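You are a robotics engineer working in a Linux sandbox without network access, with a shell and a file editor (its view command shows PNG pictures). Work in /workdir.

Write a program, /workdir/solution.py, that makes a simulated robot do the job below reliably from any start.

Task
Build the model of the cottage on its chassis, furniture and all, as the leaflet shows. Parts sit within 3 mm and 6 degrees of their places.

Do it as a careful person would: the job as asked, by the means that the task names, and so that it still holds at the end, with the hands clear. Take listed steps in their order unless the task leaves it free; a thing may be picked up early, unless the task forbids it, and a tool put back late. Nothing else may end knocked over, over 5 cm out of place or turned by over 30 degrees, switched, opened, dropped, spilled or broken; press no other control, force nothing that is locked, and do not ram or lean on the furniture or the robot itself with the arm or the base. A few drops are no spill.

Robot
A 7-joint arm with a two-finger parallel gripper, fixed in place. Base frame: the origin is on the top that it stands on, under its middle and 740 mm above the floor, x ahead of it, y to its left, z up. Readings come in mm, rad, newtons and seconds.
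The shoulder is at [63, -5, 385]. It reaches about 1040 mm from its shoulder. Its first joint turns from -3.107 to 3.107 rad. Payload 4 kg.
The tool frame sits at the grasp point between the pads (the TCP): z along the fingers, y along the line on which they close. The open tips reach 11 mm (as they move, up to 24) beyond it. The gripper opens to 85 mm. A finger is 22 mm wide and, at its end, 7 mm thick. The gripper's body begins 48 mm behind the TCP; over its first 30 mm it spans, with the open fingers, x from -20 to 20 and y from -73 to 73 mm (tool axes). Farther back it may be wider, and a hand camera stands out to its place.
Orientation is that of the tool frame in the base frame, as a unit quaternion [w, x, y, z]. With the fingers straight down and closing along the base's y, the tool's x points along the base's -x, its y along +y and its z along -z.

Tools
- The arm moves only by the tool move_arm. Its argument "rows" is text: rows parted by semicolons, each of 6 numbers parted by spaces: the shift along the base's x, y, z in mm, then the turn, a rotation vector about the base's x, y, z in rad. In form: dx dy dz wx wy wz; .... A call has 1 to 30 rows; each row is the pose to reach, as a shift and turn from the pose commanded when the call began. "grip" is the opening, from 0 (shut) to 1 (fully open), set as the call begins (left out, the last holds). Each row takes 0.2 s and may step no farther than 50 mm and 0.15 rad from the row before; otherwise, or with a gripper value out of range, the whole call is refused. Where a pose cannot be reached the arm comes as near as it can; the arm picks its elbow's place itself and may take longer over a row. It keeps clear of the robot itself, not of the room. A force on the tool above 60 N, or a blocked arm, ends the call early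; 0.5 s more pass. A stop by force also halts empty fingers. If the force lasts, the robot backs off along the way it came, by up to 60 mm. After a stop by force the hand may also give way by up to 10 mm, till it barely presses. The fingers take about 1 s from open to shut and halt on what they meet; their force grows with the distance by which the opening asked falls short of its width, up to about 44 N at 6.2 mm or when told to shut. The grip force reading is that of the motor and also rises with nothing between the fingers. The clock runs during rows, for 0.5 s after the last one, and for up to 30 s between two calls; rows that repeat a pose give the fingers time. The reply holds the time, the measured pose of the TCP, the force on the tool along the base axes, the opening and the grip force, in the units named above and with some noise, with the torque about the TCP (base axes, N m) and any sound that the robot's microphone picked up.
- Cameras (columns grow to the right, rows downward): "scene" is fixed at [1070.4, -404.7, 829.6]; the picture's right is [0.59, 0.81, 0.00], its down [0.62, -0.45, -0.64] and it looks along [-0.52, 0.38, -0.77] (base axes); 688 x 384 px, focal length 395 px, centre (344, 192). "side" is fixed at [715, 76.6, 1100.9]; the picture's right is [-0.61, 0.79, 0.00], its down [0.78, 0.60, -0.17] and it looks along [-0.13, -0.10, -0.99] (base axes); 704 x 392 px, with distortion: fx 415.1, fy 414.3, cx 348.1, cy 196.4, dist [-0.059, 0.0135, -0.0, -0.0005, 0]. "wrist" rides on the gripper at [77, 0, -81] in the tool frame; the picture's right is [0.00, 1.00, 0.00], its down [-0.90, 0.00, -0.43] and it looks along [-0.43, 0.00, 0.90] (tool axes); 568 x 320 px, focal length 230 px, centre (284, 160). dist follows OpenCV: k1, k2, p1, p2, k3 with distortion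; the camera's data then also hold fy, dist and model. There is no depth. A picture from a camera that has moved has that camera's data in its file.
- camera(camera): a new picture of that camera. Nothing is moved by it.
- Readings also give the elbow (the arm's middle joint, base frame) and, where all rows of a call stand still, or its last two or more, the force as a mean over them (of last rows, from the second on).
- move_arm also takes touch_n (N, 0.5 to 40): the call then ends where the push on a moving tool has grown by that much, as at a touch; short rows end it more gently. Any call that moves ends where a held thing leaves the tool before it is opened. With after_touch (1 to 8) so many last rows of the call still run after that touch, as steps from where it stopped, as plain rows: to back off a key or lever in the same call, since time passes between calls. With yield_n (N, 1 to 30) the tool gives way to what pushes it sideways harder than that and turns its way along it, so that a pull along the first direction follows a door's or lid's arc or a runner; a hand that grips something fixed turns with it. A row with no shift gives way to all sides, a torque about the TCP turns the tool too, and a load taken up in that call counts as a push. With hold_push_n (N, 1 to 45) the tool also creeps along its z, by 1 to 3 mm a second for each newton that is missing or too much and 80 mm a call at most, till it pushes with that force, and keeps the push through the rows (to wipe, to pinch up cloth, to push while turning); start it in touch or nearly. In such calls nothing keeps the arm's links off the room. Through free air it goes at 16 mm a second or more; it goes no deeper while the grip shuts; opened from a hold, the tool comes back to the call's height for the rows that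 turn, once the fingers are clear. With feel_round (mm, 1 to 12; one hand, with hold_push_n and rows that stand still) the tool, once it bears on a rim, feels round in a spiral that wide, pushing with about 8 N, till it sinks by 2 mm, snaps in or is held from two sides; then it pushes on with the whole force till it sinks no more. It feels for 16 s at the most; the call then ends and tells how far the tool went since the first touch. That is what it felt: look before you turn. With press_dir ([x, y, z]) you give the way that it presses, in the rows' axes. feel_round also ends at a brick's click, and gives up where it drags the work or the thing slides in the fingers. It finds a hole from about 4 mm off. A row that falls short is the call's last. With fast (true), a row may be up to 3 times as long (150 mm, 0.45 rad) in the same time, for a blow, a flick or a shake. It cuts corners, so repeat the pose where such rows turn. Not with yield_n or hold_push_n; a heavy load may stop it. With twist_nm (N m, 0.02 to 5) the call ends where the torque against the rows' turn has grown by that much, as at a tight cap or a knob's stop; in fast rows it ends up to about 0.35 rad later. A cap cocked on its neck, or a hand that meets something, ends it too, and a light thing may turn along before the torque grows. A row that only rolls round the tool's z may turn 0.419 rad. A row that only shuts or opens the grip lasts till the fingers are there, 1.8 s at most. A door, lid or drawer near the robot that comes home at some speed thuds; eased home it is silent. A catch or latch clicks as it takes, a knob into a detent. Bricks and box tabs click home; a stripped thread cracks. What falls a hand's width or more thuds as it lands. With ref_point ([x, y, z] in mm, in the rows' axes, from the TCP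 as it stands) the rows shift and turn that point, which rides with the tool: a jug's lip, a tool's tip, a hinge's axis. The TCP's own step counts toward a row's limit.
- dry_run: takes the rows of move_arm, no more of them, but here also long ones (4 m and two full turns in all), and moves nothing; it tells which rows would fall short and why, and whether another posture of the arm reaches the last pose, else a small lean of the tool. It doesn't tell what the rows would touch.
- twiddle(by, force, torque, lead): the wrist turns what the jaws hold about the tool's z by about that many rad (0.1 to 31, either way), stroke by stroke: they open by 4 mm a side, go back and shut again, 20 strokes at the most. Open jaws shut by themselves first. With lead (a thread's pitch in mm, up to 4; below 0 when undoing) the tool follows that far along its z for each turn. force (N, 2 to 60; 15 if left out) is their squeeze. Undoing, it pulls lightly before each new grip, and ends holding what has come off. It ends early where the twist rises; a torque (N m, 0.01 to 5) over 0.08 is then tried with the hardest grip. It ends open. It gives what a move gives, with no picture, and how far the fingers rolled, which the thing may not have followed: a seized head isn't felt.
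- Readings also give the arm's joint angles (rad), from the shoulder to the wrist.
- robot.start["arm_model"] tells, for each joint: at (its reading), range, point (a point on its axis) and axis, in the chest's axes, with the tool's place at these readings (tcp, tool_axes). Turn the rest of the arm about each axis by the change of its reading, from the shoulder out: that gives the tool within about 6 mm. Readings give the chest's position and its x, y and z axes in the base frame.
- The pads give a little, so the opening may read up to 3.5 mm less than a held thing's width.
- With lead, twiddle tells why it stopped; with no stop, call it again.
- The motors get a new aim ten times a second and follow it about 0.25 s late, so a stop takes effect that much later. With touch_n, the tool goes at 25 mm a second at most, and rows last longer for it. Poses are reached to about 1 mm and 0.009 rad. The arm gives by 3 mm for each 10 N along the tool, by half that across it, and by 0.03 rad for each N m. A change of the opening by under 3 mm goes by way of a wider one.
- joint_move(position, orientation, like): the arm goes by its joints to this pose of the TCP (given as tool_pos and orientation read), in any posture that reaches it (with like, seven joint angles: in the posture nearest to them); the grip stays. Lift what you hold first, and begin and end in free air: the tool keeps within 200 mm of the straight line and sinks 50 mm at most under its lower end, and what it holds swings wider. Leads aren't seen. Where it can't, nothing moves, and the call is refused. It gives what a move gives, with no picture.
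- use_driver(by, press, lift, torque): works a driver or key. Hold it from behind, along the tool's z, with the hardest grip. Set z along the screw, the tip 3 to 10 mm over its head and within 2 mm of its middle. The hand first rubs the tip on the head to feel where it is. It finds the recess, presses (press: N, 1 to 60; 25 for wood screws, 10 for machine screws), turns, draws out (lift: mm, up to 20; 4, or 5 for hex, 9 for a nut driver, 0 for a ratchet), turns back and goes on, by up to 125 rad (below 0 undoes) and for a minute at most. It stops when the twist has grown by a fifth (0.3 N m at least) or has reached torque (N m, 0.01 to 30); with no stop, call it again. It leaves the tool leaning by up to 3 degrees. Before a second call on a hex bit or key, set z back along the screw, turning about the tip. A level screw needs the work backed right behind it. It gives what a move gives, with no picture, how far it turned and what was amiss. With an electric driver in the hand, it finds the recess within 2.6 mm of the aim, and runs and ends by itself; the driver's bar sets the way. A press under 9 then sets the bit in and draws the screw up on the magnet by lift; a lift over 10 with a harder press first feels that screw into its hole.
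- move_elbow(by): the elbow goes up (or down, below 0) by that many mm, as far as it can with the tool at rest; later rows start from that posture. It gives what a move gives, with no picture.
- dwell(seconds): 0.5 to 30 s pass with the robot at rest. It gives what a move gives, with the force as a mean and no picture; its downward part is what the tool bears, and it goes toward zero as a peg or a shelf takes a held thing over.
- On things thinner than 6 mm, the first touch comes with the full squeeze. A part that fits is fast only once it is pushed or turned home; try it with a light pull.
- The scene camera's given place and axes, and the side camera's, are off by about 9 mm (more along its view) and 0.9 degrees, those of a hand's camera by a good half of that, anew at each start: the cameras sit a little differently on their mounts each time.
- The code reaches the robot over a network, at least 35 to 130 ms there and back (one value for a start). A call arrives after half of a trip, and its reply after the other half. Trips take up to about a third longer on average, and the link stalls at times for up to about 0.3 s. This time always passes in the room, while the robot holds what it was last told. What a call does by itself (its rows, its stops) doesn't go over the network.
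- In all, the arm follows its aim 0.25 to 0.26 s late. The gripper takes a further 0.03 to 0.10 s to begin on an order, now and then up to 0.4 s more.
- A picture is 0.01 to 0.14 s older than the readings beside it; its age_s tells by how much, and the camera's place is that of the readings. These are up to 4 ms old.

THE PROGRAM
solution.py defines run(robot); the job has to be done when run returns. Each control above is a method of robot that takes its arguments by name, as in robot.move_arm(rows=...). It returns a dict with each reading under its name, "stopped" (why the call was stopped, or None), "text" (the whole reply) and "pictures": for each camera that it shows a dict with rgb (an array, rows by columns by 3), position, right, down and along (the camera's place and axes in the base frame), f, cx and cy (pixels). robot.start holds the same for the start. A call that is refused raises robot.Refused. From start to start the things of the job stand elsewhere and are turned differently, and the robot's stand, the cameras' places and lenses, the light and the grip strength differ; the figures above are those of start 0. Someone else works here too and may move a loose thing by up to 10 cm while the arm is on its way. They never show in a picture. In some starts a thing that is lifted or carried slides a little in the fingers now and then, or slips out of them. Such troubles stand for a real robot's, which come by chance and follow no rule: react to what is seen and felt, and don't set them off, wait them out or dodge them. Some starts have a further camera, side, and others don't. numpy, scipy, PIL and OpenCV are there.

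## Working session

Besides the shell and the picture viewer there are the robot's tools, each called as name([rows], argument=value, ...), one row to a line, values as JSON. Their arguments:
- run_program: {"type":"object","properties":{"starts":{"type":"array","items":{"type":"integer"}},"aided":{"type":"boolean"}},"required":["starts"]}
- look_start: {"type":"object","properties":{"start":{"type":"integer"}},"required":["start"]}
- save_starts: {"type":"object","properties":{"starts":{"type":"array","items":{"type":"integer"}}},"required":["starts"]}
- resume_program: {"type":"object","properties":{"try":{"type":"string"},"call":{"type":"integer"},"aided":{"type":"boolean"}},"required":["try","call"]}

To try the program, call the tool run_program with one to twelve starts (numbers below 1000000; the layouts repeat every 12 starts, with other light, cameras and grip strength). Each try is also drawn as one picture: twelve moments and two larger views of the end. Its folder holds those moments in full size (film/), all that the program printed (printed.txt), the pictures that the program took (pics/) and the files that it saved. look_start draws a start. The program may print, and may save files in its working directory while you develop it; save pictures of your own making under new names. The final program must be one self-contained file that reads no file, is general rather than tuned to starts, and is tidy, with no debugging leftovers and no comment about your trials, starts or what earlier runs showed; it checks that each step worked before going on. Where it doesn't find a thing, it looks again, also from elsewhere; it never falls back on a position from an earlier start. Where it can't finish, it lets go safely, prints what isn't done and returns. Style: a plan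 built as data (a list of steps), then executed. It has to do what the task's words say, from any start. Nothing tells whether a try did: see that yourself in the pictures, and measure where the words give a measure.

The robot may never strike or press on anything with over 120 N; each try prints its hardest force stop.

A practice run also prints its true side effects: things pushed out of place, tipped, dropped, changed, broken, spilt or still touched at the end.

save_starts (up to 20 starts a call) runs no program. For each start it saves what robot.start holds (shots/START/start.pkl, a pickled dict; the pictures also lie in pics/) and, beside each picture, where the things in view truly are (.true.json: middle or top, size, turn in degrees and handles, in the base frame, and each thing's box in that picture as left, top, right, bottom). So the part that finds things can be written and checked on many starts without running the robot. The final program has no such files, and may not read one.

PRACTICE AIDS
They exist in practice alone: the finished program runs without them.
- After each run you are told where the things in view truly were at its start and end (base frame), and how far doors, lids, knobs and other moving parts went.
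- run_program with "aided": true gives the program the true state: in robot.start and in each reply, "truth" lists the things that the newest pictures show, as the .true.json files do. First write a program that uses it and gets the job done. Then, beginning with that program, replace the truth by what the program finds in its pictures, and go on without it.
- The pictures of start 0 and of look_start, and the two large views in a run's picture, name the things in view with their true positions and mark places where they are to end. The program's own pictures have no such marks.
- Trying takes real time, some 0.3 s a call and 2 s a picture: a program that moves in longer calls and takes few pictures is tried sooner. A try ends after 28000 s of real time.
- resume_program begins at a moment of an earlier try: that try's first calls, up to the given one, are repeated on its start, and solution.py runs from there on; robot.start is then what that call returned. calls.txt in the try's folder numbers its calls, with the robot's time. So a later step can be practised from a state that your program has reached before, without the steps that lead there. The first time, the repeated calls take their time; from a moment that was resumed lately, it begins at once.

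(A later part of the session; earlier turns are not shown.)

```bash
cd /workdir && cat src/s8_site.py
```

```text
# ---------------------------------------------------------------- getting about and keeping track

FAIR, SURE = 0.5, 0.8
SAFE_HEIGHT = 320.0
LOAD_HEIGHT = 44.0
UNCALIBRATED = (15, 15, 8, 1, 1, 3)


def vantage(target, yaw, tilt, distance):
    """The tool pose from which the hand's camera looks at a point."""
    R = about("z", yaw) @ about("y", -tilt) @ DOWN
    return pose(target - R @ MOUNT[:3, 2] * distance - R @ MOUNT[:3, 3], R)


def eye_of(T):
    return (T @ MOUNT)[:3, 3]


def in_sight(T, points):
    """Which points the hand's camera shows well from a tool pose, past the fingers."""
    q = apply(inverse(T @ MOUNT), points)
    across, down = np.abs(q[:, 0]) / q[:, 2].clip(1), q[:, 1] / q[:, 2].clip(1)
    return (across < 1.12) & (np.abs(down) < 0.58) & ((down < 0.1) | (across < 0.2)) & (np.linalg.norm(q, axis=1) < 460)


class Site:
    """The things on the table as last seen, and the arm that moves among them, no lower than least_height."""

    def __init__(self, robot):
        self.arm = Arm(robot)
        self.things = {"robot": Thing(ROBOT_STAND, np.eye(4))}
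        self.least_height = SAFE_HEIGHT - 40
        self.table = None
        self.hold = None

    @property
    def house(self):
        return self.things["chassis"]

    @property
    def bench(self):
        return Area(self.house.pose, (-600, 640), (-340, 220))

    def bodies(self, *without):
        return [body for name, thing in self.things.items() if name not in without for body in thing.pieces(*without)]

    def load(self, T):
        return Body(self.arm.held.shape, T @ self.arm.held.pose)

    def movers(self, T):
        return [Body(hand(round(self.arm.opening)), T)] + ([self.load(T)] if self.arm.held else [])

    def travel(self, T):
        """Go to a tool pose over what stands on the table; a load goes slowly, and no higher than it must."""
        arm, bodies = self.arm, self.bodies()
        least, step = (LOAD_HEIGHT, 20) if arm.held else (self.least_height, 40)
        way = [arm.aim, *arm.swing(arm.aim, T, step)]
        if arm.held:
            way[1:-1] = [at_height(P, min(arm.aim[2, 3], T[2, 3])) for P in way[1:-1]]

        def clear_height(P):
            P = arm.lifted(P, P[2, 3] + least - room(self.movers(P), []))
            while P[2, 3] < 440 and room(self.movers(P), bodies) < 20:
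                P = arm.lifted(P, P[2, 3] + 10)
            return P[2, 3]
        needs, index = np.array([clear_height(P) for P in way]), np.arange(len(way))
        heights = (needs - step * (np.abs(index - index[:, None]) - 1).clip(0)).max(1)
        way = [arm.lifted(P, height) for P, height in zip(way, heights)]
        arrived = arm.follow(through(arm.aim, way[0], step=step) + way[1:] + through(way[-1], T, step=step) + [T] * 2)
        if not arrived and (arm.reply["stopped"] or max(gap(arm.now, T)) > 8):
            raise Trouble("the arm was held up on its way")
        arm.settle(8)

    def look(self):
        """A view from the hand; a held part that has slid between the pads is followed in it."""
        view = self.arm.look()
        if self.arm.held:
            part, tool = self.load(view.carrier), view.carrier
            kept = fit([view], part, slack=(0.3, 0.5, 0.3, 0.3, 0.3, 0.3), frame=tool, radii=(2, 1.5))
            slid = fit([view], part, slack=(3, 0.5, 5, 0.3, 5, 0.3), frame=tool, radii=(12, 6, 3, 1.5))
            trace("hold", kept.share, slid.share, slid.count, six(inverse(tool) @ slid.pose @ inverse(self.arm.held.pose), np.eye(4)), "true", truth_off(part, tool))  # dev
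            if slid.share > kept.share + 0.25:
                self.arm.held = Body(part.shape, self.hold.centred(inverse(tool) @ slid.pose))
            view.cover(self.load(tool))
        return view

    def look_at(self, target, distance, yaws=range(0, 360, 30), tilt=0):
        """A list with one view of a point, from the handiest of these headings; empty if none is open."""
        arm, bodies = self.arm, self.bodies()
        spots = [(vantage(target, yaw, other, distance), abs(other - tilt)) for other in (0, 20, -20, 35) for yaw in yaws]
        spots = [(len(arm.swing(arm.aim, T)) + 2 * off, T) for T, off in spots
                 if arm.reaches(T) and abs(arm.polar(T)[5]) < 165]
        screens = [body for body in bodies if body.distance(target[None])[0] > 1]
        for _, T in sorted(spots, key=lambda spot: spot[0]):
            if room(self.movers(T), bodies) > 25 and not any(body.hides(eye_of(T), target[None])[0] for body in screens):
                self.travel(T)
                return [self.look()]
        return []

    def look_round(self, spot, distance, count):
        """Views from several sides of what lies at a spot, on top of whatever is known to stand there."""
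        column = spot * (1, 1, 0) + np.array([(x, y, z) for x, y, _ in lattice(10, 10) for z in range(15, 170, 5)])
        taken = np.any([body.distance(column) < 0 for body in self.bodies("robot", "leaflet")], axis=0)
        target = np.r_[spot[:2], column[taken, 2].max(initial=15) + 10]
        first = yaw_of(self.arm.aim @ DOWN)
        return [view for yaw in np.linspace(first, first + 360, count, endpoint=False)
                for view in self.look_at(target, distance, yaw + np.array([0, 20, -20, 40, -40]), 10)]

    def survey(self, area, height=230):
        """Views that together show an area twice over, as far as it can be seen."""
        arm, bodies, points = self.arm, self.bodies(), area.points(40, 15)
        points = points[np.linalg.norm(points - arm.shoulder * (1, 1, 0), axis=1) < 920]
        spots = [self.house.pose @ pose((x, y, height), about("z", yaw) @ about("y", -tilt) @ DOWN) for x, y, yaw, tilt
                 in itertools.product(range(-500, 601, 100), range(-300, 61, 90), range(0, 360, 45), (0, 15))]
        spots = [T for T in spots if arm.reaches(T) and abs(arm.polar(T)[5]) < 165]
        eyes, shown = np.array([eye_of(T) for T in spots]), np.array([in_sight(T, points) for T in spots])
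        need, chosen, views = np.full(len(points), 2), [], []
        while len(chosen) < 10 and (gains := shown @ (need * (need + 1) / 2)).max() >= 8:
            best = gains.argmax()
            if room(self.movers(spots[best]), bodies) > 25:
                chosen.append(spots[best])
                hidden = np.any([body.hides(eyes[best], points) for body in bodies], axis=0)
                need = np.maximum(need - (shown[best] & ~hidden), 0)
                shown[np.linalg.norm(eyes - eyes[best], axis=1) < 100] = False
            shown[best] = False
        while chosen:
            self.travel(chosen.pop(int(np.argmin([len(arm.swing(arm.aim, T)) for T in chosen]))))
            views.append(self.look())
        return views

    def locate(self, name, thing, area, views):
        """Find a thing in an area, with closer looks at the best matches while there is doubt; False if not there."""
        shape, others = thing.whole().shape, self.bodies(name)
        finds = search(views, shape, area, others, thing.symmetry)
        for turn in (0, 180, 90, None) if finds else ():
            best = max(finds, key=lambda find: find.score)
            rival = max((find.score for find in finds
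                         if max(gap(nearest_twin(find.pose, thing.symmetry, best.pose), best.pose)) > 12), default=0)
            trace("locate", name, best.paints, best.edges, rival, best.pose[:3, 3], yaw_of(best.pose), len(views))  # dev
            if best.edges > FAIR and best.score > (rival + 0.05 if turn is None else max(rival + 0.2, SURE)):
                thing.pose = nearest_twin(best.pose, thing.symmetry, thing.pose)
                self.things[name] = thing
                return True
            if turn is not None:
                middle = apply(best.pose, shape.middle)
                views += self.look_at(middle, 200 + shape.radius, yaw_of(views[-1].carrier) + turn + np.arange(-60, 61, 30))
                finds = [find for find in finds if np.linalg.norm(apply(find.pose, shape.middle) - middle) > 30]
                finds += search(views, shape, around(middle, 30), others, thing.symmetry) or [Find(best.pose, 0, 0)]
        return False

    def relocate(self, name):
        """Find a thing that a view did not show where it was: by a better look, close by, then all over the bench."""
        thing = self.things[name]
        body = thing.whole()
        if any(self.sight(name, view, 0.55, 0) for view in self.look_at(body.middle, 200 + body.shape.radius)):
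            return
        near = around(body.middle, 150)
        if thing.pose[2, 2] > 0.999 and thing.pose[2, 3] < 1 and self.locate(name, thing, near, self.survey(near, 250)):
            return
        if name in HOLDERS or name == "chassis":
            if not self.locate(name, thing, self.bench, self.survey(self.bench, 290)):
                raise Trouble(f"the {name} is nowhere to be seen")
        else:
            self.find_fallen(name, thing)

    def find_fallen(self, name, thing):
        """Find a part that may lie any way up, from its last known pose outward."""
        self.things.pop(name, None)
        shape, last, others = thing.shape, thing.whole().middle, self.bodies()
        farther = [(last + by, 140) for by in lattice(240, 240) if by.any() and within(self.table, last + by) > -90]
        views, finds = [], []
        for spot, reach in [(last, 40), (last, 140), *sorted(farther, key=lambda tile: -within(self.table, tile[0]))]:
            if reach == 40 or spot is not last:
                views = self.look_round(spot, 290, 6)
            for find in search_fallen(views, shape, spot, reach, others)[:1]:
                middle = apply(find.pose, shape.middle)
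                trace("fallen", reach, find.paints, find.edges, middle, len(views))  # dev
                if find.edges > 0.3 and all(np.linalg.norm(apply(other.pose, shape.middle) - middle) > 5 for other in finds):
                    views += self.look_round(middle, 170 + shape.radius, 3)
                    finds += search_fallen(views, shape, middle, 15, others)
            best = max(finds, key=lambda find: find.score, default=Find(thing.pose, 0, 0))
            trace("best", best.paints, best.edges, apply(best.pose, shape.middle), len(views))  # dev
            if best.edges + best.paints / 2 > (0.7 if reach == 40 else FAIR):
                likely = [find.pose for find in finds if find.score > best.score - 0.06]
                T = min(likely, key=lambda T: sum(gap(nearest_twin(T, thing.symmetry, thing.pose), at_height(thing.pose, T[2, 3]))))
                self.things[name] = Thing(shape, laid_flat(views, Body(shape, T), others), thing.symmetry)
                trace("FOUND", apply(T, shape.middle), lean_of(T @ pose(rot=DOWN)), six(self.things[name].pose, T), "true", truth_off(Body(shape, T), np.eye(4)))  # dev
                keep_state(self, name, last)  # dev
                return
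        raise Trouble(f"the {name} is nowhere to be seen")

    def sight(self, name, view, least=0.4, too_few=30):
        """Bring a thing's pose up to date with a view; False if enough of it should show, but too little does."""
        thing = self.things[name]
        body = thing.whole()
        found = fit([view], body, self.bodies(name), frame=pose(body.middle), radii=(6, 3, 1.5))
        trace("sight", name, found.share, found.count, 0.0, six(found.pose, thing.pose))  # dev
        if found.share > max(least, 0.4):
            thing.pose = found.pose
        return found.share > least or found.count < too_few

    def find_chassis(self):
        """Find the chassis and calibrate the hand's camera on it."""
        arm = self.arm
        home = arm.lifted(arm.aim, SAFE_HEIGHT)
        arm.go(home)
        view = arm.look_from_outside()
        for turn in range(0, 420, 60):
            score, hint = outlines([Canvas(view, CHASSIS)], CHASSIS, np.eye(4), around(arm.shoulder, 850), 1, 1)[0]
            trace("hint", score, hint[:3, 3], yaw_of(hint))  # dev
            if score > 0.3 and self.calibrate_at(hint[:3, 3]):
                return
            self.travel(turned(raised(home, 60), turn, home[:3, 3]))
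            view = arm.look()
        raise Trouble("the chassis is nowhere to be seen")

    def calibrate_at(self, spot):
        views = self.look_at(spot + (0, 0, DECK), 400)
        hints = [T for view in views
                 for _, T in outlines([Canvas(view, CHASSIS)], CHASSIS, np.eye(4), around(spot, 160), 1, 3)]
        fits = [fit(views, Body(CHASSIS, T), slack=UNCALIBRATED, radii=(8, 5, 3, 2)) for T in hints]
        trace("confirm", np.array([found.share for found in fits]))  # dev
        fits = [found for found in sorted(fits, key=lambda found: -found.share)[:1] if found.share > 0.4]
        if not fits:
            return False
        rough, self.least_height = flat(*fits[0].pose[:2, 3], 0, yaw_of(fits[0].pose)), 150
        self.arm.out_of_bounds = [Body(BEHIND_BENCH, rough)]
        for x, yaw, distance in ((-40, 0, 270), (90, 90, 230), (100, 180, 270), (-30, 270, 290)):
            views += self.look_at(apply(rough, (x, 0, DECK)), distance, yaw_of(rough) + yaw + np.array([0, 25, -25]))
        fits += [fit([view], Body(CHASSIS, rough), slack=UNCALIBRATED, radii=(12, 8, 5, 3, 2)) for view in views[1:]]
        good = [(view, found.pose) for view, found in zip(views, fits) if found.share > 0.55]
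        trace("cal", np.array([found.share for found in fits]))  # dev
        self.least_height = SAFE_HEIGHT - 40
        if len(good) >= 3:
            views, guesses = zip(*good)
            found = calibrate(views, CHASSIS, guesses)
            trace("calibrated", found.share, found.pose[:3, 3], yaw_of(found.pose), six(self.arm.lens.mount, MOUNT))  # dev
            if found.share > 0.65:
                self.things["chassis"] = Thing(CHASSIS, found.pose)
                balance(views, found.pose)
                return True
        self.arm.lens.mount, self.arm.out_of_bounds = MOUNT, []
        return False

    def find_leaflet(self):
        """Find the leaflet behind the chassis; until then the arm travels high enough to pass over it."""
        house = self.house.pose
        for x in (40, -120, 200):
            for view in self.look_at(apply(house, (x, 150, 0)), 480, yaw_of(house) + np.array([90, 60, 120])):
                score, T = match_print(view, [house @ flat(0, 250, 0, yaw) for yaw in range(-30, 31, 6)], lattice(300, 15))
                score, T = match_print(view, [T @ flat(0, 0, 0, yaw) for yaw in range(-6, 7, 2)], lattice(30, 5))
                trace("leaflet", score, (inverse(house) @ T)[:3, 3], yaw_of(inverse(house) @ T))  # dev
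                if score > 0.62:
                    self.things["leaflet"], self.least_height = Thing(LEAFLET, T), 105
                    return

    def find_parts(self):
        """Find the loose parts and the holders, the plainest first; those not found are sought again from other heights."""
        waiting = {step.name: Thing(step.kind.shape, np.eye(4), step.kind.symmetry) for step in PLAN}
        for name, (shape, symmetry) in HOLDERS.items():
            riders = {step.name: Body(step.kind.shape, flat(*step.slot)) for step in PLAN if step.holder == name}
            waiting[name] = Thing(shape, np.eye(4), symmetry, riders)
        missing = SEARCH_ORDER
        for height in (230, 290, 200):
            views = self.survey(self.bench, height)
            missing = [name for name in missing if not self.locate(name, waiting[name], self.bench, views)]
            if not missing:
                break
        else:
            raise Trouble("not found: " + ", ".join(missing))
        self.table = ConvexHull(np.vstack([body.cloud[:, :2] for body in self.bodies("robot", "leaflet")])).equations
```

```bash
cd /workdir && cat src/s9_builder.py
```

```text
# ---------------------------------------------------------------- building

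DOWNWARD = [0, 0, -1]
ATTEMPTS = 14


def seated(body, goal):
    """Whether a part is at its goal pose: down all round, and neither aside nor askew."""
    rise = (apply(body.pose, body.shape.corners) - apply(goal, body.shape.corners))[:, 2]
    aside = np.linalg.norm((body.middle - apply(goal, body.shape.middle))[:2])
    return rise.mean() < 2 and rise.max() < 3.5 and aside < 2.7 and gap(body.pose, goal)[1] < 5


class Builder(Site):
    """Carries out the steps of the plan."""

    def __init__(self, robot):
        super().__init__(robot)
        self.misses = []

    def owner(self, name):
        """The name of the thing that a part stands in, or its own."""
        return next((key for key, thing in self.things.items() if name in thing.riders), name)

    def part(self, name):
        thing = self.things[self.owner(name)]
        return thing.rider(name) if name in thing.riders else thing.whole()

    def goals(self, step):
        return [Body(step.kind.shape, T) for T in twins(self.house.pose @ flat(*step.place), step.kind.symmetry)]

    def planner(self, step, part):
        return Planner(self.arm, step.kind, part, self.goals(step), self.bodies(step.name), self.table, self.misses)

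    def in_place(self, step):
        """Whether a loose part turns out to sit in its place; then it counts as built in."""
        for goal in self.goals(step):
            if seated(self.part(step.name), goal.pose):
                del self.things[step.name]
                self.house.riders[step.name] = Body(goal.shape, inverse(self.house.pose) @ goal.pose)
                return True
        return False

    def approach(self, step):
        """Hover over the part as it is now seen; gives the carry planned for it."""
        for _ in range(4):
            before = self.part(step.name)
            carry = self.planner(step, before).plan()
            if not carry:
                raise Trouble("there is no way to take hold of it")
            trace("plan", lean_of(carry.hold.grasp(before)), lean_of(carry.goal @ carry.hold.tool), carry.hold.width, carry.hold.skew, carry.lift[-1], carry.relay, carry.goal[2, 2])  # dev
            self.arm.set_fingers(carry.hold.wide)
            self.travel(backed(carry.hold.grasp(before), HOVER))
            if not self.sight(self.owner(step.name), self.look()):
                self.relocate(self.owner(step.name))
                if max(gap(self.part(step.name).pose, before.pose)) < 4:
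                    self.travel(backed(carry.hold.grasp(before), HOVER))
            if max(gap(self.part(step.name).pose, before.pose)) < 4:
                return carry
        raise Trouble("it does not stay where it is seen")

    def lose(self, step, last):
        """Strike a part from the things whose place is known."""
        owner, self.arm.lost = self.owner(step.name), last
        if owner == step.name:
            del self.things[owner]
        else:
            del self.things[owner].riders[step.name]
            self.things[owner].symmetry = 1

    def take(self, step, carry):
        """Grip the part and lift it free."""
        arm, hold, owner, part = self.arm, carry.hold, self.owner(step.name), self.part(step.name)
        grasp = hold.grasp(part)
        for T in (backed(grasp, 28), grasp):
            if not arm.go(T, touch_n=8):
                break
            arm.settle()
        if gap(arm.now, grasp)[0] < 4:
            arm.set_fingers(0)
        trace("grip", six(arm.now, grasp), arm.opening, hold.width)  # dev
        if abs(arm.opening - hold.width) > 3.5:
            arm.set_fingers(hold.wide)
            arm.go(backed(arm.aim, HOVER), step=15)
            self.relocate(owner)
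            if max(gap(self.part(step.name).pose, part.pose)) < 2.5:
                self.misses.append(grasp)
                if len(self.misses) % 2 == 0:
                    self.lose(step, part.pose)
            raise Trouble("the fingers did not close on it")
        self.hold, arm.held_width = hold, arm.opening
        arm.held = Body(part.shape, hold.centred(inverse(arm.now) @ hold.aligned(part)))
        self.lose(step, part.pose)
        first, *later = [shifted(arm.aim, by) for by in carry.lift]
        if not arm.follow(line(arm.aim, first, 5) + through(first, *later)):
            raise Trouble("it does not come free")

    def tool_for(self, T, rise=0.0, shift=(0, 0, 0)):
        """The tool pose that puts the held part at a pose, or above and beside it (along the chassis' axes)."""
        return shifted(raised(T, rise), self.house.pose[:3, :3] @ shift) @ inverse(self.arm.held.pose)

    def height_over(self, T):
        return self.load(self.arm.now).pose[2, 3] - T[2, 3]

    def let_go(self):
        arm = self.arm
        arm.held = None
        arm.follow([arm.aim] * 2, opening=self.hold.loose)
        arm.go(backed(arm.aim, HOVER), step=15)
        arm.settle(8)

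    def put_down(self, step, stop):
        """Stand the held part on the table."""
        arm = self.arm
        self.travel(self.tool_for(stop, 45))
        self.look()
        arm.settle()
        arm.follow(line(arm.aim, self.tool_for(stop, 14), 8) + line(self.tool_for(stop, 14), self.tool_for(stop, -4), 2), touch_n=4)
        trace("put", six(self.load(arm.now).pose, stop), bool(arm.reply["stopped"]))  # dev
        if self.height_over(stop) > 20:
            arm.go(raised(arm.aim, 40))
            raise Trouble("something is in the way on the table")
        self.things[step.name] = Thing(step.kind.shape, stop, step.kind.symmetry)
        self.let_go()

    def set_aside(self, step):
        """Stand the held part on the table, so that it can be taken afresh."""
        stop = self.planner(step, self.load(self.arm.now)).stop_for(self.hold)
        if stop is None:
            raise Trouble("there is no room to put it down")
        self.put_down(step, stop)

    def line_up(self, step, place):
        """Bring the held part to just above its place, by sight of both."""
        arm, house = self.arm, self.house
        low = step.depth + 12
        high = max(house.whole().shape.high[2] + 16 - place[2, 3], low + 5)
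        for _ in range(3):
            before = house.pose
            self.travel(self.tool_for(house.pose @ place, high, np.add(step.aside, step.peek)))
            if not self.sight("chassis", self.look()):
                self.relocate("chassis")
                if not self.planner(step, self.load(arm.now)).room_to_leave(Body(step.kind.shape, house.pose @ place), self.hold):
                    raise Trouble("this hold no longer suits its place")
                if max(gap(house.pose, before)) > 3:
                    continue
                self.travel(self.tool_for(house.pose @ place, high, step.aside))
            over, near = [self.tool_for(house.pose @ place, rise, step.aside) for rise in (high, low)]
            arm.go(over)
            if arm.go(near, touch_n=8) and self.sight("chassis", self.look(), 0.2, 60):
                arm.go(self.tool_for(house.pose @ place, low - 2))
                arm.settle()
                return
            trace("TROUBLE no way down")  # dev
            arm.go(over, step=15)
        raise Trouble("the way down to its place is not clear")

    def seat(self, step, goal):
        """Lower the part into its place, and feel for that where it stops short; False if it stays on the rim."""
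        arm = self.arm
        arm.follow(line(arm.aim, self.tool_for(goal, -2), 2), touch_n=4)
        first = self.height_over(goal)
        trace("down", six(self.load(arm.now).pose, goal), bool(arm.reply["stopped"]))  # dev
        arm.follow([arm.aim] * 4, hold_push_n=12, press_dir=DOWNWARD, **({"feel_round": 2.5} if first > 1.8 else {}))
        trace("push", six(self.load(arm.now).pose, goal), arm.reply["text"].split("\n")[-1][-130:] if first > 1.8 else "")  # dev
        last = self.height_over(goal)
        return last < step.depth - 4 or first - last > step.depth - 2

    def inspect(self, step, place):
        """Look at the part that was let go, from above and from the side, and note whether it sits in its place."""
        shape, views = step.kind.shape, [self.look()]
        self.house.riders[step.name] = Body(shape, place)
        self.sight("chassis", views[0])
        goal, others = self.house.pose @ place, self.bodies(step.name)
        centre = goal @ pose(shape.middle)
        starts = [(0, 0), (5, 0), (step.depth, 0)] + ([(5, 4), (5, -4)] if shape.high[0] > 40 else [])
        starts = [raised(centre @ pose(rot=about("y", tilt)), rise) @ pose(-shape.middle) for rise, tilt in starts]
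        for yaws in ((90, 65, 115, 270, 245, 295), (30, 150, 210, 330)):
            views += self.look_at(apply(centre, (0, 0, 0.6 * shape.middle[2])), 250, yaw_of(goal) + np.array(yaws), 20)
            fits = [fit(views, Body(shape, T), others, (1, 1, 3, 2, 3, 1.5), centre) for T in starts]
            best = max(fits, key=lambda found: found.share + 0.08 * seated(Body(shape, found.pose), goal))
            trace("sits", np.array([f.share for f in fits]), best.count, six(best.pose, goal), seated(Body(shape, best.pose), goal), len(views), "true", truth_off(Body(shape, goal), goal))  # dev
            if best.share > 0.45 and seated(Body(shape, best.pose), goal):
                return
        self.lose(step, goal)
        if best.share > 0.45:
            self.things[step.name] = Thing(shape, best.pose, step.kind.symmetry)
        raise Trouble("it does not sit in its place")

    def insert(self, step, place):
        self.line_up(step, place)
        if not self.seat(step, self.house.pose @ place):
            self.arm.go(raised(self.arm.aim, 20), shifted(raised(self.arm.aim, 25), self.house.pose[:3, :3] @ step.aside), step=5)
            raise Trouble("it does not go into its place")
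        self.let_go()
        self.inspect(step, place)

    def move(self, step):
        """Carry the part one stage on: into its place, or to a stop on the table from which that is easier."""
        carry = self.approach(step)
        place = inverse(self.house.pose) @ carry.goal
        self.take(step, carry)
        if carry.relay:
            self.put_down(step, carry.goal)
        else:
            self.insert(step, place)

    def recover(self, step):
        """Find a part that has slipped from the fingers; it may have fallen right into its place."""
        arm = self.arm
        trace("FALLEN", arm.now[:3, 3])  # dev
        arm.go(backed(arm.aim, 40), step=15)
        arm.go(arm.lifted(arm.aim, 200), step=20, opening=FULL_OPENING)
        self.find_fallen(step.name, Thing(step.kind.shape, arm.lost, step.kind.symmetry))

    def carry_out(self, step):
        """Bring one part into its place, from whatever state the last attempt has left it in."""
        trace("=====", step.name, self.arm.reply["time_s"], time.process_time())  # dev
        self.misses = []
        for _ in range(ATTEMPTS):
            try:
                if self.arm.held:
                    self.set_aside(step)
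                elif self.owner(step.name) not in self.things:
                    self.recover(step)
                elif not self.in_place(step):
                    self.move(step)
            except Trouble as trouble:
                print(f"{step.name}: {trouble}; trying again")
                trace("TROUBLE", trouble)  # dev
                if "no way to" in str(trouble) or "nowhere" in str(trouble): return give_up(self, step)  # dev
            if self.owner(step.name) == "chassis":
                return
        return give_up(self, step)  # dev
        raise Trouble(f"the {step.name} would not go into its place")

    def withdraw(self):
        """Lower anything still held until it bears on something, let go of it, and raise the hand clear."""
        arm = self.arm
        with contextlib.suppress(Trouble):
            if arm.held:
                arm.go(raised(arm.aim, -self.load(arm.aim).bounds[0][2] - 3), step=10, touch_n=4)
                self.let_go()
        arm.go(arm.lifted(arm.aim, SAFE_HEIGHT))


def run(robot):
    global REC  # dev
    robot = REC = Recorder(robot)  # dev
    watchdog(45)  # dev
    builder, left = Builder(robot), list(PLAN)
    try:
        builder.find_chassis()
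        builder.find_leaflet()
        builder.find_parts()
        while left:
            builder.carry_out(left[0])
            left.pop(0)
    except (Trouble, robot.Refused) as trouble:
        print(f"Stopped: {trouble}. Not in place: {', '.join(step.name for step in left)}.")
    builder.withdraw()
    trace("END", len(left), builder.arm.reply["time_s"], time.process_time())  # dev
```

```bash
cd /workdir && cat src/s1_math.py src/s2_shapes.py src/s3_kit.py
```

```text
import collections
import contextlib
import copy
import functools
import heapq
import itertools
from dataclasses import dataclass, field, replace

import cv2
import numpy as np
from scipy import fft, ndimage
from scipy.spatial import ConvexHull
from scipy.spatial.transform import Rotation


class Trouble(Exception):
    """A step did not work out; the message says how."""


# ---------------------------------------------------------------- poses (4 x 4, mm)

def pose(xyz=(0, 0, 0), rot=None):
    T = np.eye(4)
    T[:3, 3] = xyz
    if rot is not None:
        T[:3, :3] = rot
    return T


def rotation(vector):
    return cv2.Rodrigues(np.asarray(vector, float))[0]


def rotvec(R):
    return Rotation.from_matrix(R[:3, :3]).as_rotvec()


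def about(axis, degrees):
    return rotation(np.eye(3)["xyz".index(axis)] * np.radians(degrees))


def flat(x, y, z=0.0, yaw=0.0):
    return pose((x, y, z), about("z", yaw))


def inverse(T):
    return np.linalg.inv(T)


def apply(T, points):
    return np.asarray(points, float) @ T[:3, :3].T + T[:3, 3]


def shifted(T, by):
    return pose(T[:3, 3] + by, T[:3, :3])


def raised(T, by):
    return shifted(T, (0, 0, by))


def at_height(T, z):
    return raised(T, z - T[2, 3])


def nudge(six):
    return pose(six[:3], rotation(six[3:]))


def yaw_of(T):
    return np.degrees(np.arctan2(T[1, 0], T[0, 0]))


def wrap(degrees):
    return (degrees + 180) % 360 - 180


def gap(A, B):
    """Distance (mm) and angle (degrees) between two poses."""
    return np.linalg.norm(A[:3, 3] - B[:3, 3]), np.degrees(np.linalg.norm(rotvec(A[:3, :3] @ B[:3, :3].T)))


def unit(v):
    return v / (np.linalg.norm(v, axis=-1, keepdims=True) + 1e-12)


# ---------------------------------------------------------------- shapes: unions of convex solids

class Solid:
    """A convex outline in (y, z), anticlockwise, drawn out along x; faces may have paints of their own."""

    def __init__(self, x, outline, paint, **faces):
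        outline = np.array(outline, float)
        n = len(outline)
        self.corners = np.array([[end, y, z] for end in x for y, z in outline])
        along = unit(np.roll(outline, -1, 0) - outline)
        self.normals = np.vstack([np.c_[np.zeros(n), along[:, 1], -along[:, 0]], [[-1, 0, 0], [1, 0, 0]]])
        self.offsets = np.r_[(self.normals[:n] * self.corners[:n]).sum(1), -x[0], x[1]]
        self.edges = [e for i in range(n) for e in ((i, (i + 1) % n), (n + i, n + (i + 1) % n), (i, n + i))]
        sides = {"top": (0, 0, 1), "front": (0, -1, 0), "back": (0, 1, 0)}
        self.paints = [next((faces[k] for k, d in sides.items() if k in faces and normal @ d > 0.7), paint)
                       for normal in self.normals]

    def moved(self, T):
        other = copy.copy(self)
        other.corners, other.normals = apply(T, self.corners), self.normals @ T[:3, :3].T
        other.offsets = self.offsets + other.normals @ T[:3, 3]
        return other


def box(x, y, z, paint="other", **faces):
    x, y = [(-v, v) if np.isscalar(v) else v for v in (x, y)]
    return Solid(x, [(y[0], z[0]), (y[1], z[0]), (y[1], z[1]), (y[0], z[1])], paint, **faces)


def gable(x, half, foot, eave, ridge):
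    outline = [(-half, foot), (half, foot), (half, eave), (0, ridge), (-half, eave)]
    return Solid(x, outline, "other", top="tile")


def hollow(x, y, length, width, z, depth=10):
    """A pocket for a part of that length and width; only its mouth shows."""
    a, b = length / 2 + 0.3, width / 2 + 0.3
    pocket = box((x - a, x + a), (y - b, y + b), (z - depth, z + 0.02), "hole")
    pocket.edges = [edge for edge in pocket.edges if pocket.corners[list(edge), 2].min() > z]
    return pocket


class Shape:
    def __init__(self, *solids, spacing=4.0):
        self.solids = solids
        self.spacing = spacing
        width = max(len(s.offsets) for s in solids)
        picks = [np.minimum(np.arange(width), len(s.offsets) - 1) for s in solids]
        self.normals = np.stack([s.normals[k] for s, k in zip(solids, picks)], 1).astype(np.float32)
        self.offsets = np.stack([s.offsets[k] for s, k in zip(solids, picks)], 1).astype(np.float32)
        self.paints = np.append(np.stack([np.array(s.paints)[k] for s, k in zip(solids, picks)], 1), "outside")
        self.pockets = np.array([set(s.paints) == {"hole"} for s in solids])
        self.corners = np.vstack([s.corners for s in solids])
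        self.low, self.high = self.corners.min(0), self.corners.max(0)
        self.middle = (self.low + self.high) / 2
        self.radius = np.linalg.norm(self.high - self.low) / 2
        first = np.cumsum([0] + [len(s.corners) for s in solids])
        ends, shares = [], []
        for base, solid in zip(first, solids):
            for i, j in solid.edges:
                count = int(np.linalg.norm(solid.corners[i] - solid.corners[j]) / spacing - 0.2)
                ends += [(base + i, base + j)] * count
                shares += [(k + 1) / (count + 1) for k in range(count)]
        self.ends, self.shares = np.array(ends), np.array(shares)[:, None]
        a, b = self.corners[self.ends[:, 0]], self.corners[self.ends[:, 1]]
        self.points, self.tangents = a + (b - a) * self.shares, unit(b - a)
        self.cloud = np.vstack([self.corners, self.points])

    def along_normals(self, vectors):
        return (self.normals.reshape(-1, 3) @ np.float32(vectors).T).reshape(*self.offsets.shape, len(vectors))

    def cast(self, eye, rays):
        """Depth and face (-1 for none) that each ray from the eye meets first."""
        rate = self.along_normals(rays) + np.float32(1e-12)
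        t = (self.offsets - self.normals @ np.float32(eye))[..., None] / rate
        entering = np.where(rate < 0, t, -np.inf)
        enter = entering.max(0)
        enter[(enter > np.where(rate > 0, t, np.inf).min(0)) | (enter < 0)] = np.inf
        solid, each = enter.argmin(0), np.arange(len(rays))
        depth = enter[solid, each]
        return depth, np.where(np.isfinite(depth), entering[:, solid, each].argmax(0) * len(self.solids) + solid, -1)

    def distance(self, points):
        """A lower bound on how far each point is outside the shape (below 0: inside)."""
        each = (self.along_normals(points) - self.offsets[..., None]).max(0)
        return np.maximum(each[~self.pockets].min(0), -each[self.pockets].min(0, initial=np.inf))

    def same_face(self, a, b):
        planes = np.vstack([np.c_[self.normals.reshape(-1, 3), self.offsets.ravel() / 10], np.zeros(4)])
        return (self.paints[a] == self.paints[b]) & (np.abs(planes[a] - planes[b]).max(1) < 0.05)

    def clear_edges(self, eye, focal):
        """The edge points that the eye sees with no other edge close by, and the paints on their two sides."""
        reach = np.linalg.norm(self.points - eye, axis=1)
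        rays = (self.points - eye) / reach[:, None]
        seen = np.flatnonzero(self.cast(eye, rays)[0] > reach - 0.3)
        side = unit(np.cross(rays[seen], self.tangents[seen])) / focal
        far_a, near_a, near_b, far_b = [self.cast(eye, rays[seen] + k * side)[1] for k in (-2.2, -0.5, 0.5, 2.2)]
        clear = ~self.same_face(near_a, near_b) & self.same_face(far_a, near_a) & self.same_face(near_b, far_b)
        return seen[clear], self.paints[near_a[clear]], self.paints[near_b[clear]]


@dataclass(eq=False)
class Body:
    """A shape at a pose."""
    shape: Shape
    pose: np.ndarray

    def middle(self):
        return apply(self.pose, self.shape.middle)

    def cloud(self):
        return apply(self.pose, self.shape.cloud)

    def bounds(self):
        corners = apply(self.pose, self.shape.corners)
        return corners.min(0), corners.max(0)

    def local(self, points):
        return (points - self.pose[:3, 3]) @ self.pose[:3, :3]

    def distance(self, points):
        local = self.local(points)
        rough = functools.reduce(np.maximum, np.maximum(self.shape.low - local, local - self.shape.high).T)
        near = rough < 30
        rough[near] = self.shape.distance(local[near])
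        return rough

    def clearance(self, other):
        apart = max(*(self.bounds[0] - other.bounds[1]), *(other.bounds[0] - self.bounds[1]))
        return apart if apart > 30 else min(self.distance(other.cloud).min(), other.distance(self.cloud).min())

    def hides(self, eye, points):
        """Which of the points this body hides from the eye."""
        reach = np.linalg.norm(points - eye, axis=1)
        rays, way = (points - eye) / reach[:, None], self.middle - eye
        hidden = (way @ way - (rays @ way) ** 2 < self.shape.radius ** 2) & (rays @ way - self.shape.radius < reach)
        if hidden.any():
            hidden[hidden] = self.shape.cast(self.local(eye), rays[hidden] @ self.pose[:3, :3])[0] < reach[hidden] - 0.7
        return hidden


@functools.lru_cache(maxsize=8)
def joined(shape, *bodies):
    """A shape together with bodies that are placed in its frame, less the hollows that they fill."""
    kept = [solid for solid, pocket in zip(shape.solids, shape.pockets)
            if not pocket or all(body.distance(solid.corners).max() > 1 for body in bodies)]
    more = [solid.moved(body.pose) for body in bodies for solid in body.shape.solids]
    return Shape(*kept, *more, spacing=5) if more else shape


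def room(movers, bodies):
    """The least clearance between any of the moving bodies and the table or any other body."""
    lowest = min(mover.bounds[0][2] for mover in movers)
    return min([lowest] + [mover.clearance(body) for mover in movers for body in bodies])

# ---------------------------------------------------------------- the kit (origins: middle of the underside)

DECK = 46.0
FLOOR = DECK - 10
SQUARE = [(1, 1), (1, -1), (-1, 1), (-1, -1)]


@dataclass(frozen=True)
class Grip:
    """Where the pads take a part: their middle, the height of their tips, the axis they close on, the width."""
    x: float
    y: float
    tips: float
    axis: str
    width: float
    cost: float = 0.0


@dataclass(frozen=True, eq=False)
class Kind:
    shape: Shape
    grips: list
    symmetry: int = 1


def panel(tab, spans, paint="lime", **faces):
    faces = faces or {"front": "green", "back": "beige"}
    return Shape(box(tab / 2, 3, (0, 10)), *[box(x, 3, (10, top), paint, **faces) for x, top in spans])


def panel_grips(top, *places):
    return [Grip(x, 0, top - 24, "y", 6, 3 * rank) for rank, x in enumerate(places)]


BED = Kind(Shape(box(23.8, 18.8, (0, 22.8), "brown"), box((-23.8, -21), 18.8, (22.8, 36), "brown"),
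                 box((-21, 23.6), 18.5, (22.8, 24.4), "blue"), box((-19.3, -10.2), (2.4, 16.8), (24.4, 27.7), "white"),
                 box((-19.3, -10.2), (-16.8, -2.4), (24.4, 27.7), "white"), spacing=3),
           [Grip(0, 0, 13.5, "y", 38), Grip(0, 0, 13.5, "x", 48, 4)])
KITCHEN = Kind(Shape(box(29, (-20, -2), (0, 33), "white"), box((11, 29), (-2, 20), (0, 33), "white"),
                     box((-29, 31), (-20, -1), (33, 35), "counter"), box((11.5, 31), (-1, 21), (33, 35), "counter"),
                     box((-12, 8), (-16.3, -1), (35, 35.1)), spacing=3),
               [Grip(-6, -10.5, 14, "y", 19), Grip(1, -10, 14, "x", 60, 4), Grip(19, 0.5, 14, "y", 41, 8)])
SOFA = Kind(Shape(box(22.7, 9.8, (0, 20.7), "orange"), box(22.7, (4.5, 9.8), (20.7, 32.3), "orange"),
                  *[box(x, (-9.8, 4.5), (20.7, 26.4), "orange") for x in ((18.6, 22.7), (-22.7, -18.6))], spacing=3),
            [Grip(0, 0, 13, "y", 20), Grip(0, 0, 13, "x", 46, 4)])
WINDOW = Kind(Shape(box(25.8, (-11.3, 1.3), (0, 37.7), "white", front="other"),
                    box(20.3, (1.3, 9.2), (0, 37.7), "white"), box(25.8, (9.2, 12), (0, 29.5)), spacing=3),
              [Grip(0, 0.35, 14, "y", 23.3), Grip(0, -12, 16, "x", 52, 25)])
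STAIR = Kind(Shape(box(14, 12, (0, 14), "brown"), box(14, (-4, 12), (14, 22), "brown"),
                   box(14, (4, 12), (22, 30), "brown"), spacing=3),
             [Grip(0, 0, 13, "x", 28)])
CHIMNEY = Kind(Shape(box(7, 7, (0, 34), "stone"), box(8.5, 8.5, (34, 38), "dark"), spacing=3),
               [Grip(0, 0, 18, "y", 17)], symmetry=4)
PORCH_ROOF = Kind(Shape(gable((-28, 28), 60, 6.5, 9.5, 28.5), box(16, 40, (0, 6.5))),
                  [Grip(0, y, 9, "x", 55, abs(y) / 4) for y in (0, 18, -18)], symmetry=2)
MAIN_ROOF = Kind(Shape(gable((-100, 100), 60, 7, 9, 28), box(88, 44, (0, 7)), box((-70, 30), 20, (15, 45), "other"),
                       gable((-72.3, 32.5), 22.8, 45, 47.3, 53.2), box((55, 77), 11, (20, 39), "dark"),
                       hollow(66, 0, 14, 14, 39), spacing=5),
                 [Grip(x, 0, 27, "y", 44, abs(x) / 5) for x in (0, 15, -20, -40)])
POST = Kind(Shape(box(5, 5, (0, 78), "brown"), spacing=3), [Grip(x, 0, 58, "y", 10, abs(x) / 2) for x in (0, 4, -4)],
            symmetry=4)
LONG_WALL = Kind(panel(150, [(95, 78)]), panel_grips(78, 0, 25, -25))
NOTCHED_WALL = Kind(panel(130, [((-95, -6), 78), ((-6, 36), 40), ((36, 95), 78)]), panel_grips(78, -22, -40, 52))
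END_WALL = Kind(panel(60, [(44.5, 78)]), panel_grips(78, 0, 20, -20))
ENTRANCE_WALL = Kind(panel(50, [(44.5, 78)]), panel_grips(78, 0, 20, -20))
PARTITION = Kind(panel(40, [(44.5, 70)], "cream", top="cream"), panel_grips(70, 0, 20, -20))
RAILING = Kind(panel(56, [(39, 38)], "brown", top="brown"), panel_grips(40, 0, 15, -15), symmetry=2)

POCKETS = [(0, 48, 150, 6), (0, -48, 130, 6), (-92, 0, 6, 60), (-24, 0, 6, 40), (92, 0, 6, 50), (152, 0, 6, 56),
           (-59, 0, 48, 38), (54, 30, 46, 20), (15, -32, 58, 18), (35, -21, 18, 40),
           *[(131 + 21 * i, 46 * j, 10, 10) for i, j in SQUARE]]
CHASSIS = Shape(box((-147, 179), (-89.3, 73), (0, 16), top="gravel"), hollow(131, -71.3, 28, 24, 16, 7),
                box((-100, 163), 57, (FLOOR, DECK), "wood"), *[hollow(*pocket, DECK) for pocket in POCKETS])
ROBOT_STAND = Shape(box((-125, 124), (-130, 220), (72, 101)), box(80, 80, (0, 72)), box((-95, -25), (130, 200), (101, 900)),
                    box((5, 115), 55, (101, 330)), spacing=12)
BEHIND_BENCH = Shape(box(2000, (340, 2000), (0, 2000)), spacing=500)
PAGE = pose((0, 0, 2), about("x", 60))
LEAFLET = Shape(box(211, (0, 299), (-2, 0)).moved(PAGE), box((75, 197), (10, 72), (0, 0.1), "dark").moved(PAGE), spacing=8)
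# The print on the leaflet's page, as blots: middle, half width, half height, darkness.
BLOTS = [(-80, 279, 125, 10, 1.0), (-132, 213, 52, 22, 1.8), (2, 212, 42, 22, 1.0), (138, 205, 34, 20, 0.8),
         (-134, 124, 32, 26, 1.3), (2, 124, 40, 24, 1.0), (138, 124, 32, 26, 1.4),
         (-134, 38, 34, 24, 1.0), (2, 45, 48, 30, 2.4), (136, 41, 68, 34, 2.8)]


@dataclass(frozen=True)
class Step:
    """One part: its place on the chassis (x, y, z, yaw), how deep it goes in there, how far aside it comes down,
    from where the hand looks past it, and the holder that it waits in (if any) with its place there."""
    name: str
    kind: Kind
    place: tuple
    depth: float = 10.0
    aside: tuple = (0, 0, 0)
    peek: tuple = (0, 0, 0)
    holder: str = ""
    slot: tuple = (0, 0)


PLAN = [
    Step("sofa", SOFA, (54, 30, FLOOR, 0)),
    Step("kitchen", KITCHEN, (15, -21, FLOOR, 0)),
    Step("bed", BED, (-59, 0, FLOOR, 0)),
    Step("entrance wall", ENTRANCE_WALL, (92, 0, FLOOR, 90), holder="rack", slot=(57, -25, 8)),
    Step("end wall", END_WALL, (-92, 0, FLOOR, -90), holder="rack", slot=(-57, -25, 8)),
    Step("partition", PARTITION, (-24, 0, FLOOR, 90), holder="rack", slot=(-57, -80, 8)),
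    Step("notched wall", NOTCHED_WALL, (0, -48, FLOOR, 0), aside=(0, -4, 0), holder="rack", slot=(0, 30, 8)),
    Step("long wall", LONG_WALL, (0, 48, FLOOR, 180), aside=(0, 4, 0), holder="rack", slot=(0, 85, 8)),
    Step("railing", RAILING, (152, 0, FLOOR, 90), holder="rack", slot=(57, -80, 8)),
    *[Step(f"post {n + 1}", POST, (131 + 21 * i, 46 * j, FLOOR, 0), aside=(0, 2 * j, 0), holder="post stand",
           slot=(22 * i, 22 * j, 8)) for n, (i, j) in enumerate(SQUARE)],
    Step("window", WINDOW, (15, -53.15, FLOOR + 40, 0), depth=38),
    Step("porch roof", PORCH_ROOF, (131, 0, FLOOR + 71.5, 0), depth=6.5),
    Step("main roof", MAIN_ROOF, (0, 0, FLOOR + 71.5, 0), depth=7, peek=(0, -130, 0)),
    Step("steps", STAIR, (131, -71.3, 9, 0), depth=7, aside=(0, -3, 0)),
    Step("chimney", CHIMNEY, (66, 0, FLOOR + 100, 0)),
]


def holder(name, half):
    """A wooden block with a slot for the foot of each part that waits in it."""
    feet = [(step.slot[:2], np.ptp(step.kind.shape.solids[0].corners, axis=0)[:2]) for step in PLAN if step.holder == name]
    return Shape(box(half, half, (0, 18), "wood"), *[hollow(*at, *size, 18) for at, size in feet], spacing=5)


HOLDERS = {"rack": (holder("rack", 105), 1), "post stand": (holder("post stand", 40), 4)}
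SEARCH_ORDER = ["rack", "main roof", "post stand", "porch roof", "bed", "sofa", "steps", "window", "kitchen", "chimney"]


# ---------------------------------------------------------------- the hand (tool frame)

DOWN = np.diag([-1.0, 1.0, -1.0])
MOUNT = pose((77, 0, -82), about("y", -25.5) @ about("z", 90))


def tip_reach(opening):
    """How far the finger tips stand out beyond the TCP."""
    return np.sqrt(57.15 ** 2 - (opening / 2 - 5.4) ** 2) - 32.5


@functools.lru_cache(maxsize=None)
def fingers(opening):
    a, tip = opening / 2, tip_reach(opening)
    crank = np.radians(33) - np.arcsin((a - 5.4) / 57.15)
    y, z = 37.5 + 32 * np.cos(crank), 32 * np.sin(crank) - 83
    links = np.array([(8, -93), (y, z - 7), (y, z + 4), (a + 32, tip - 47), (a + 13, tip - 39), (a + 2, tip - 39)])
    right = [box(11, (a, a + 7.5), (tip - 38, tip)),
             Solid((-13.5, 13.5), [(a + 2, tip - 50), (a + 31, tip - 57), (a + 31, tip - 45), (a + 10, tip - 16)], "other"),
             Solid((-20, 20), links[ConvexHull(links).vertices], "other")]
    return Shape(*right, *[solid.moved(flat(0, 0, 0, 180)) for solid in right], spacing=6)


@functools.lru_cache(maxsize=None)
def hand(opening):
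    return Shape(*fingers(opening).solids, box(20, 45, (-78, -48)), box(44, 44, (-310, -78)),
                 box((40, 102), 17, (-115, -68)), box((-77, -37), 22, (-132, -78)), box((40, 102), 50, (-178, -128)),
                 spacing=9)
```

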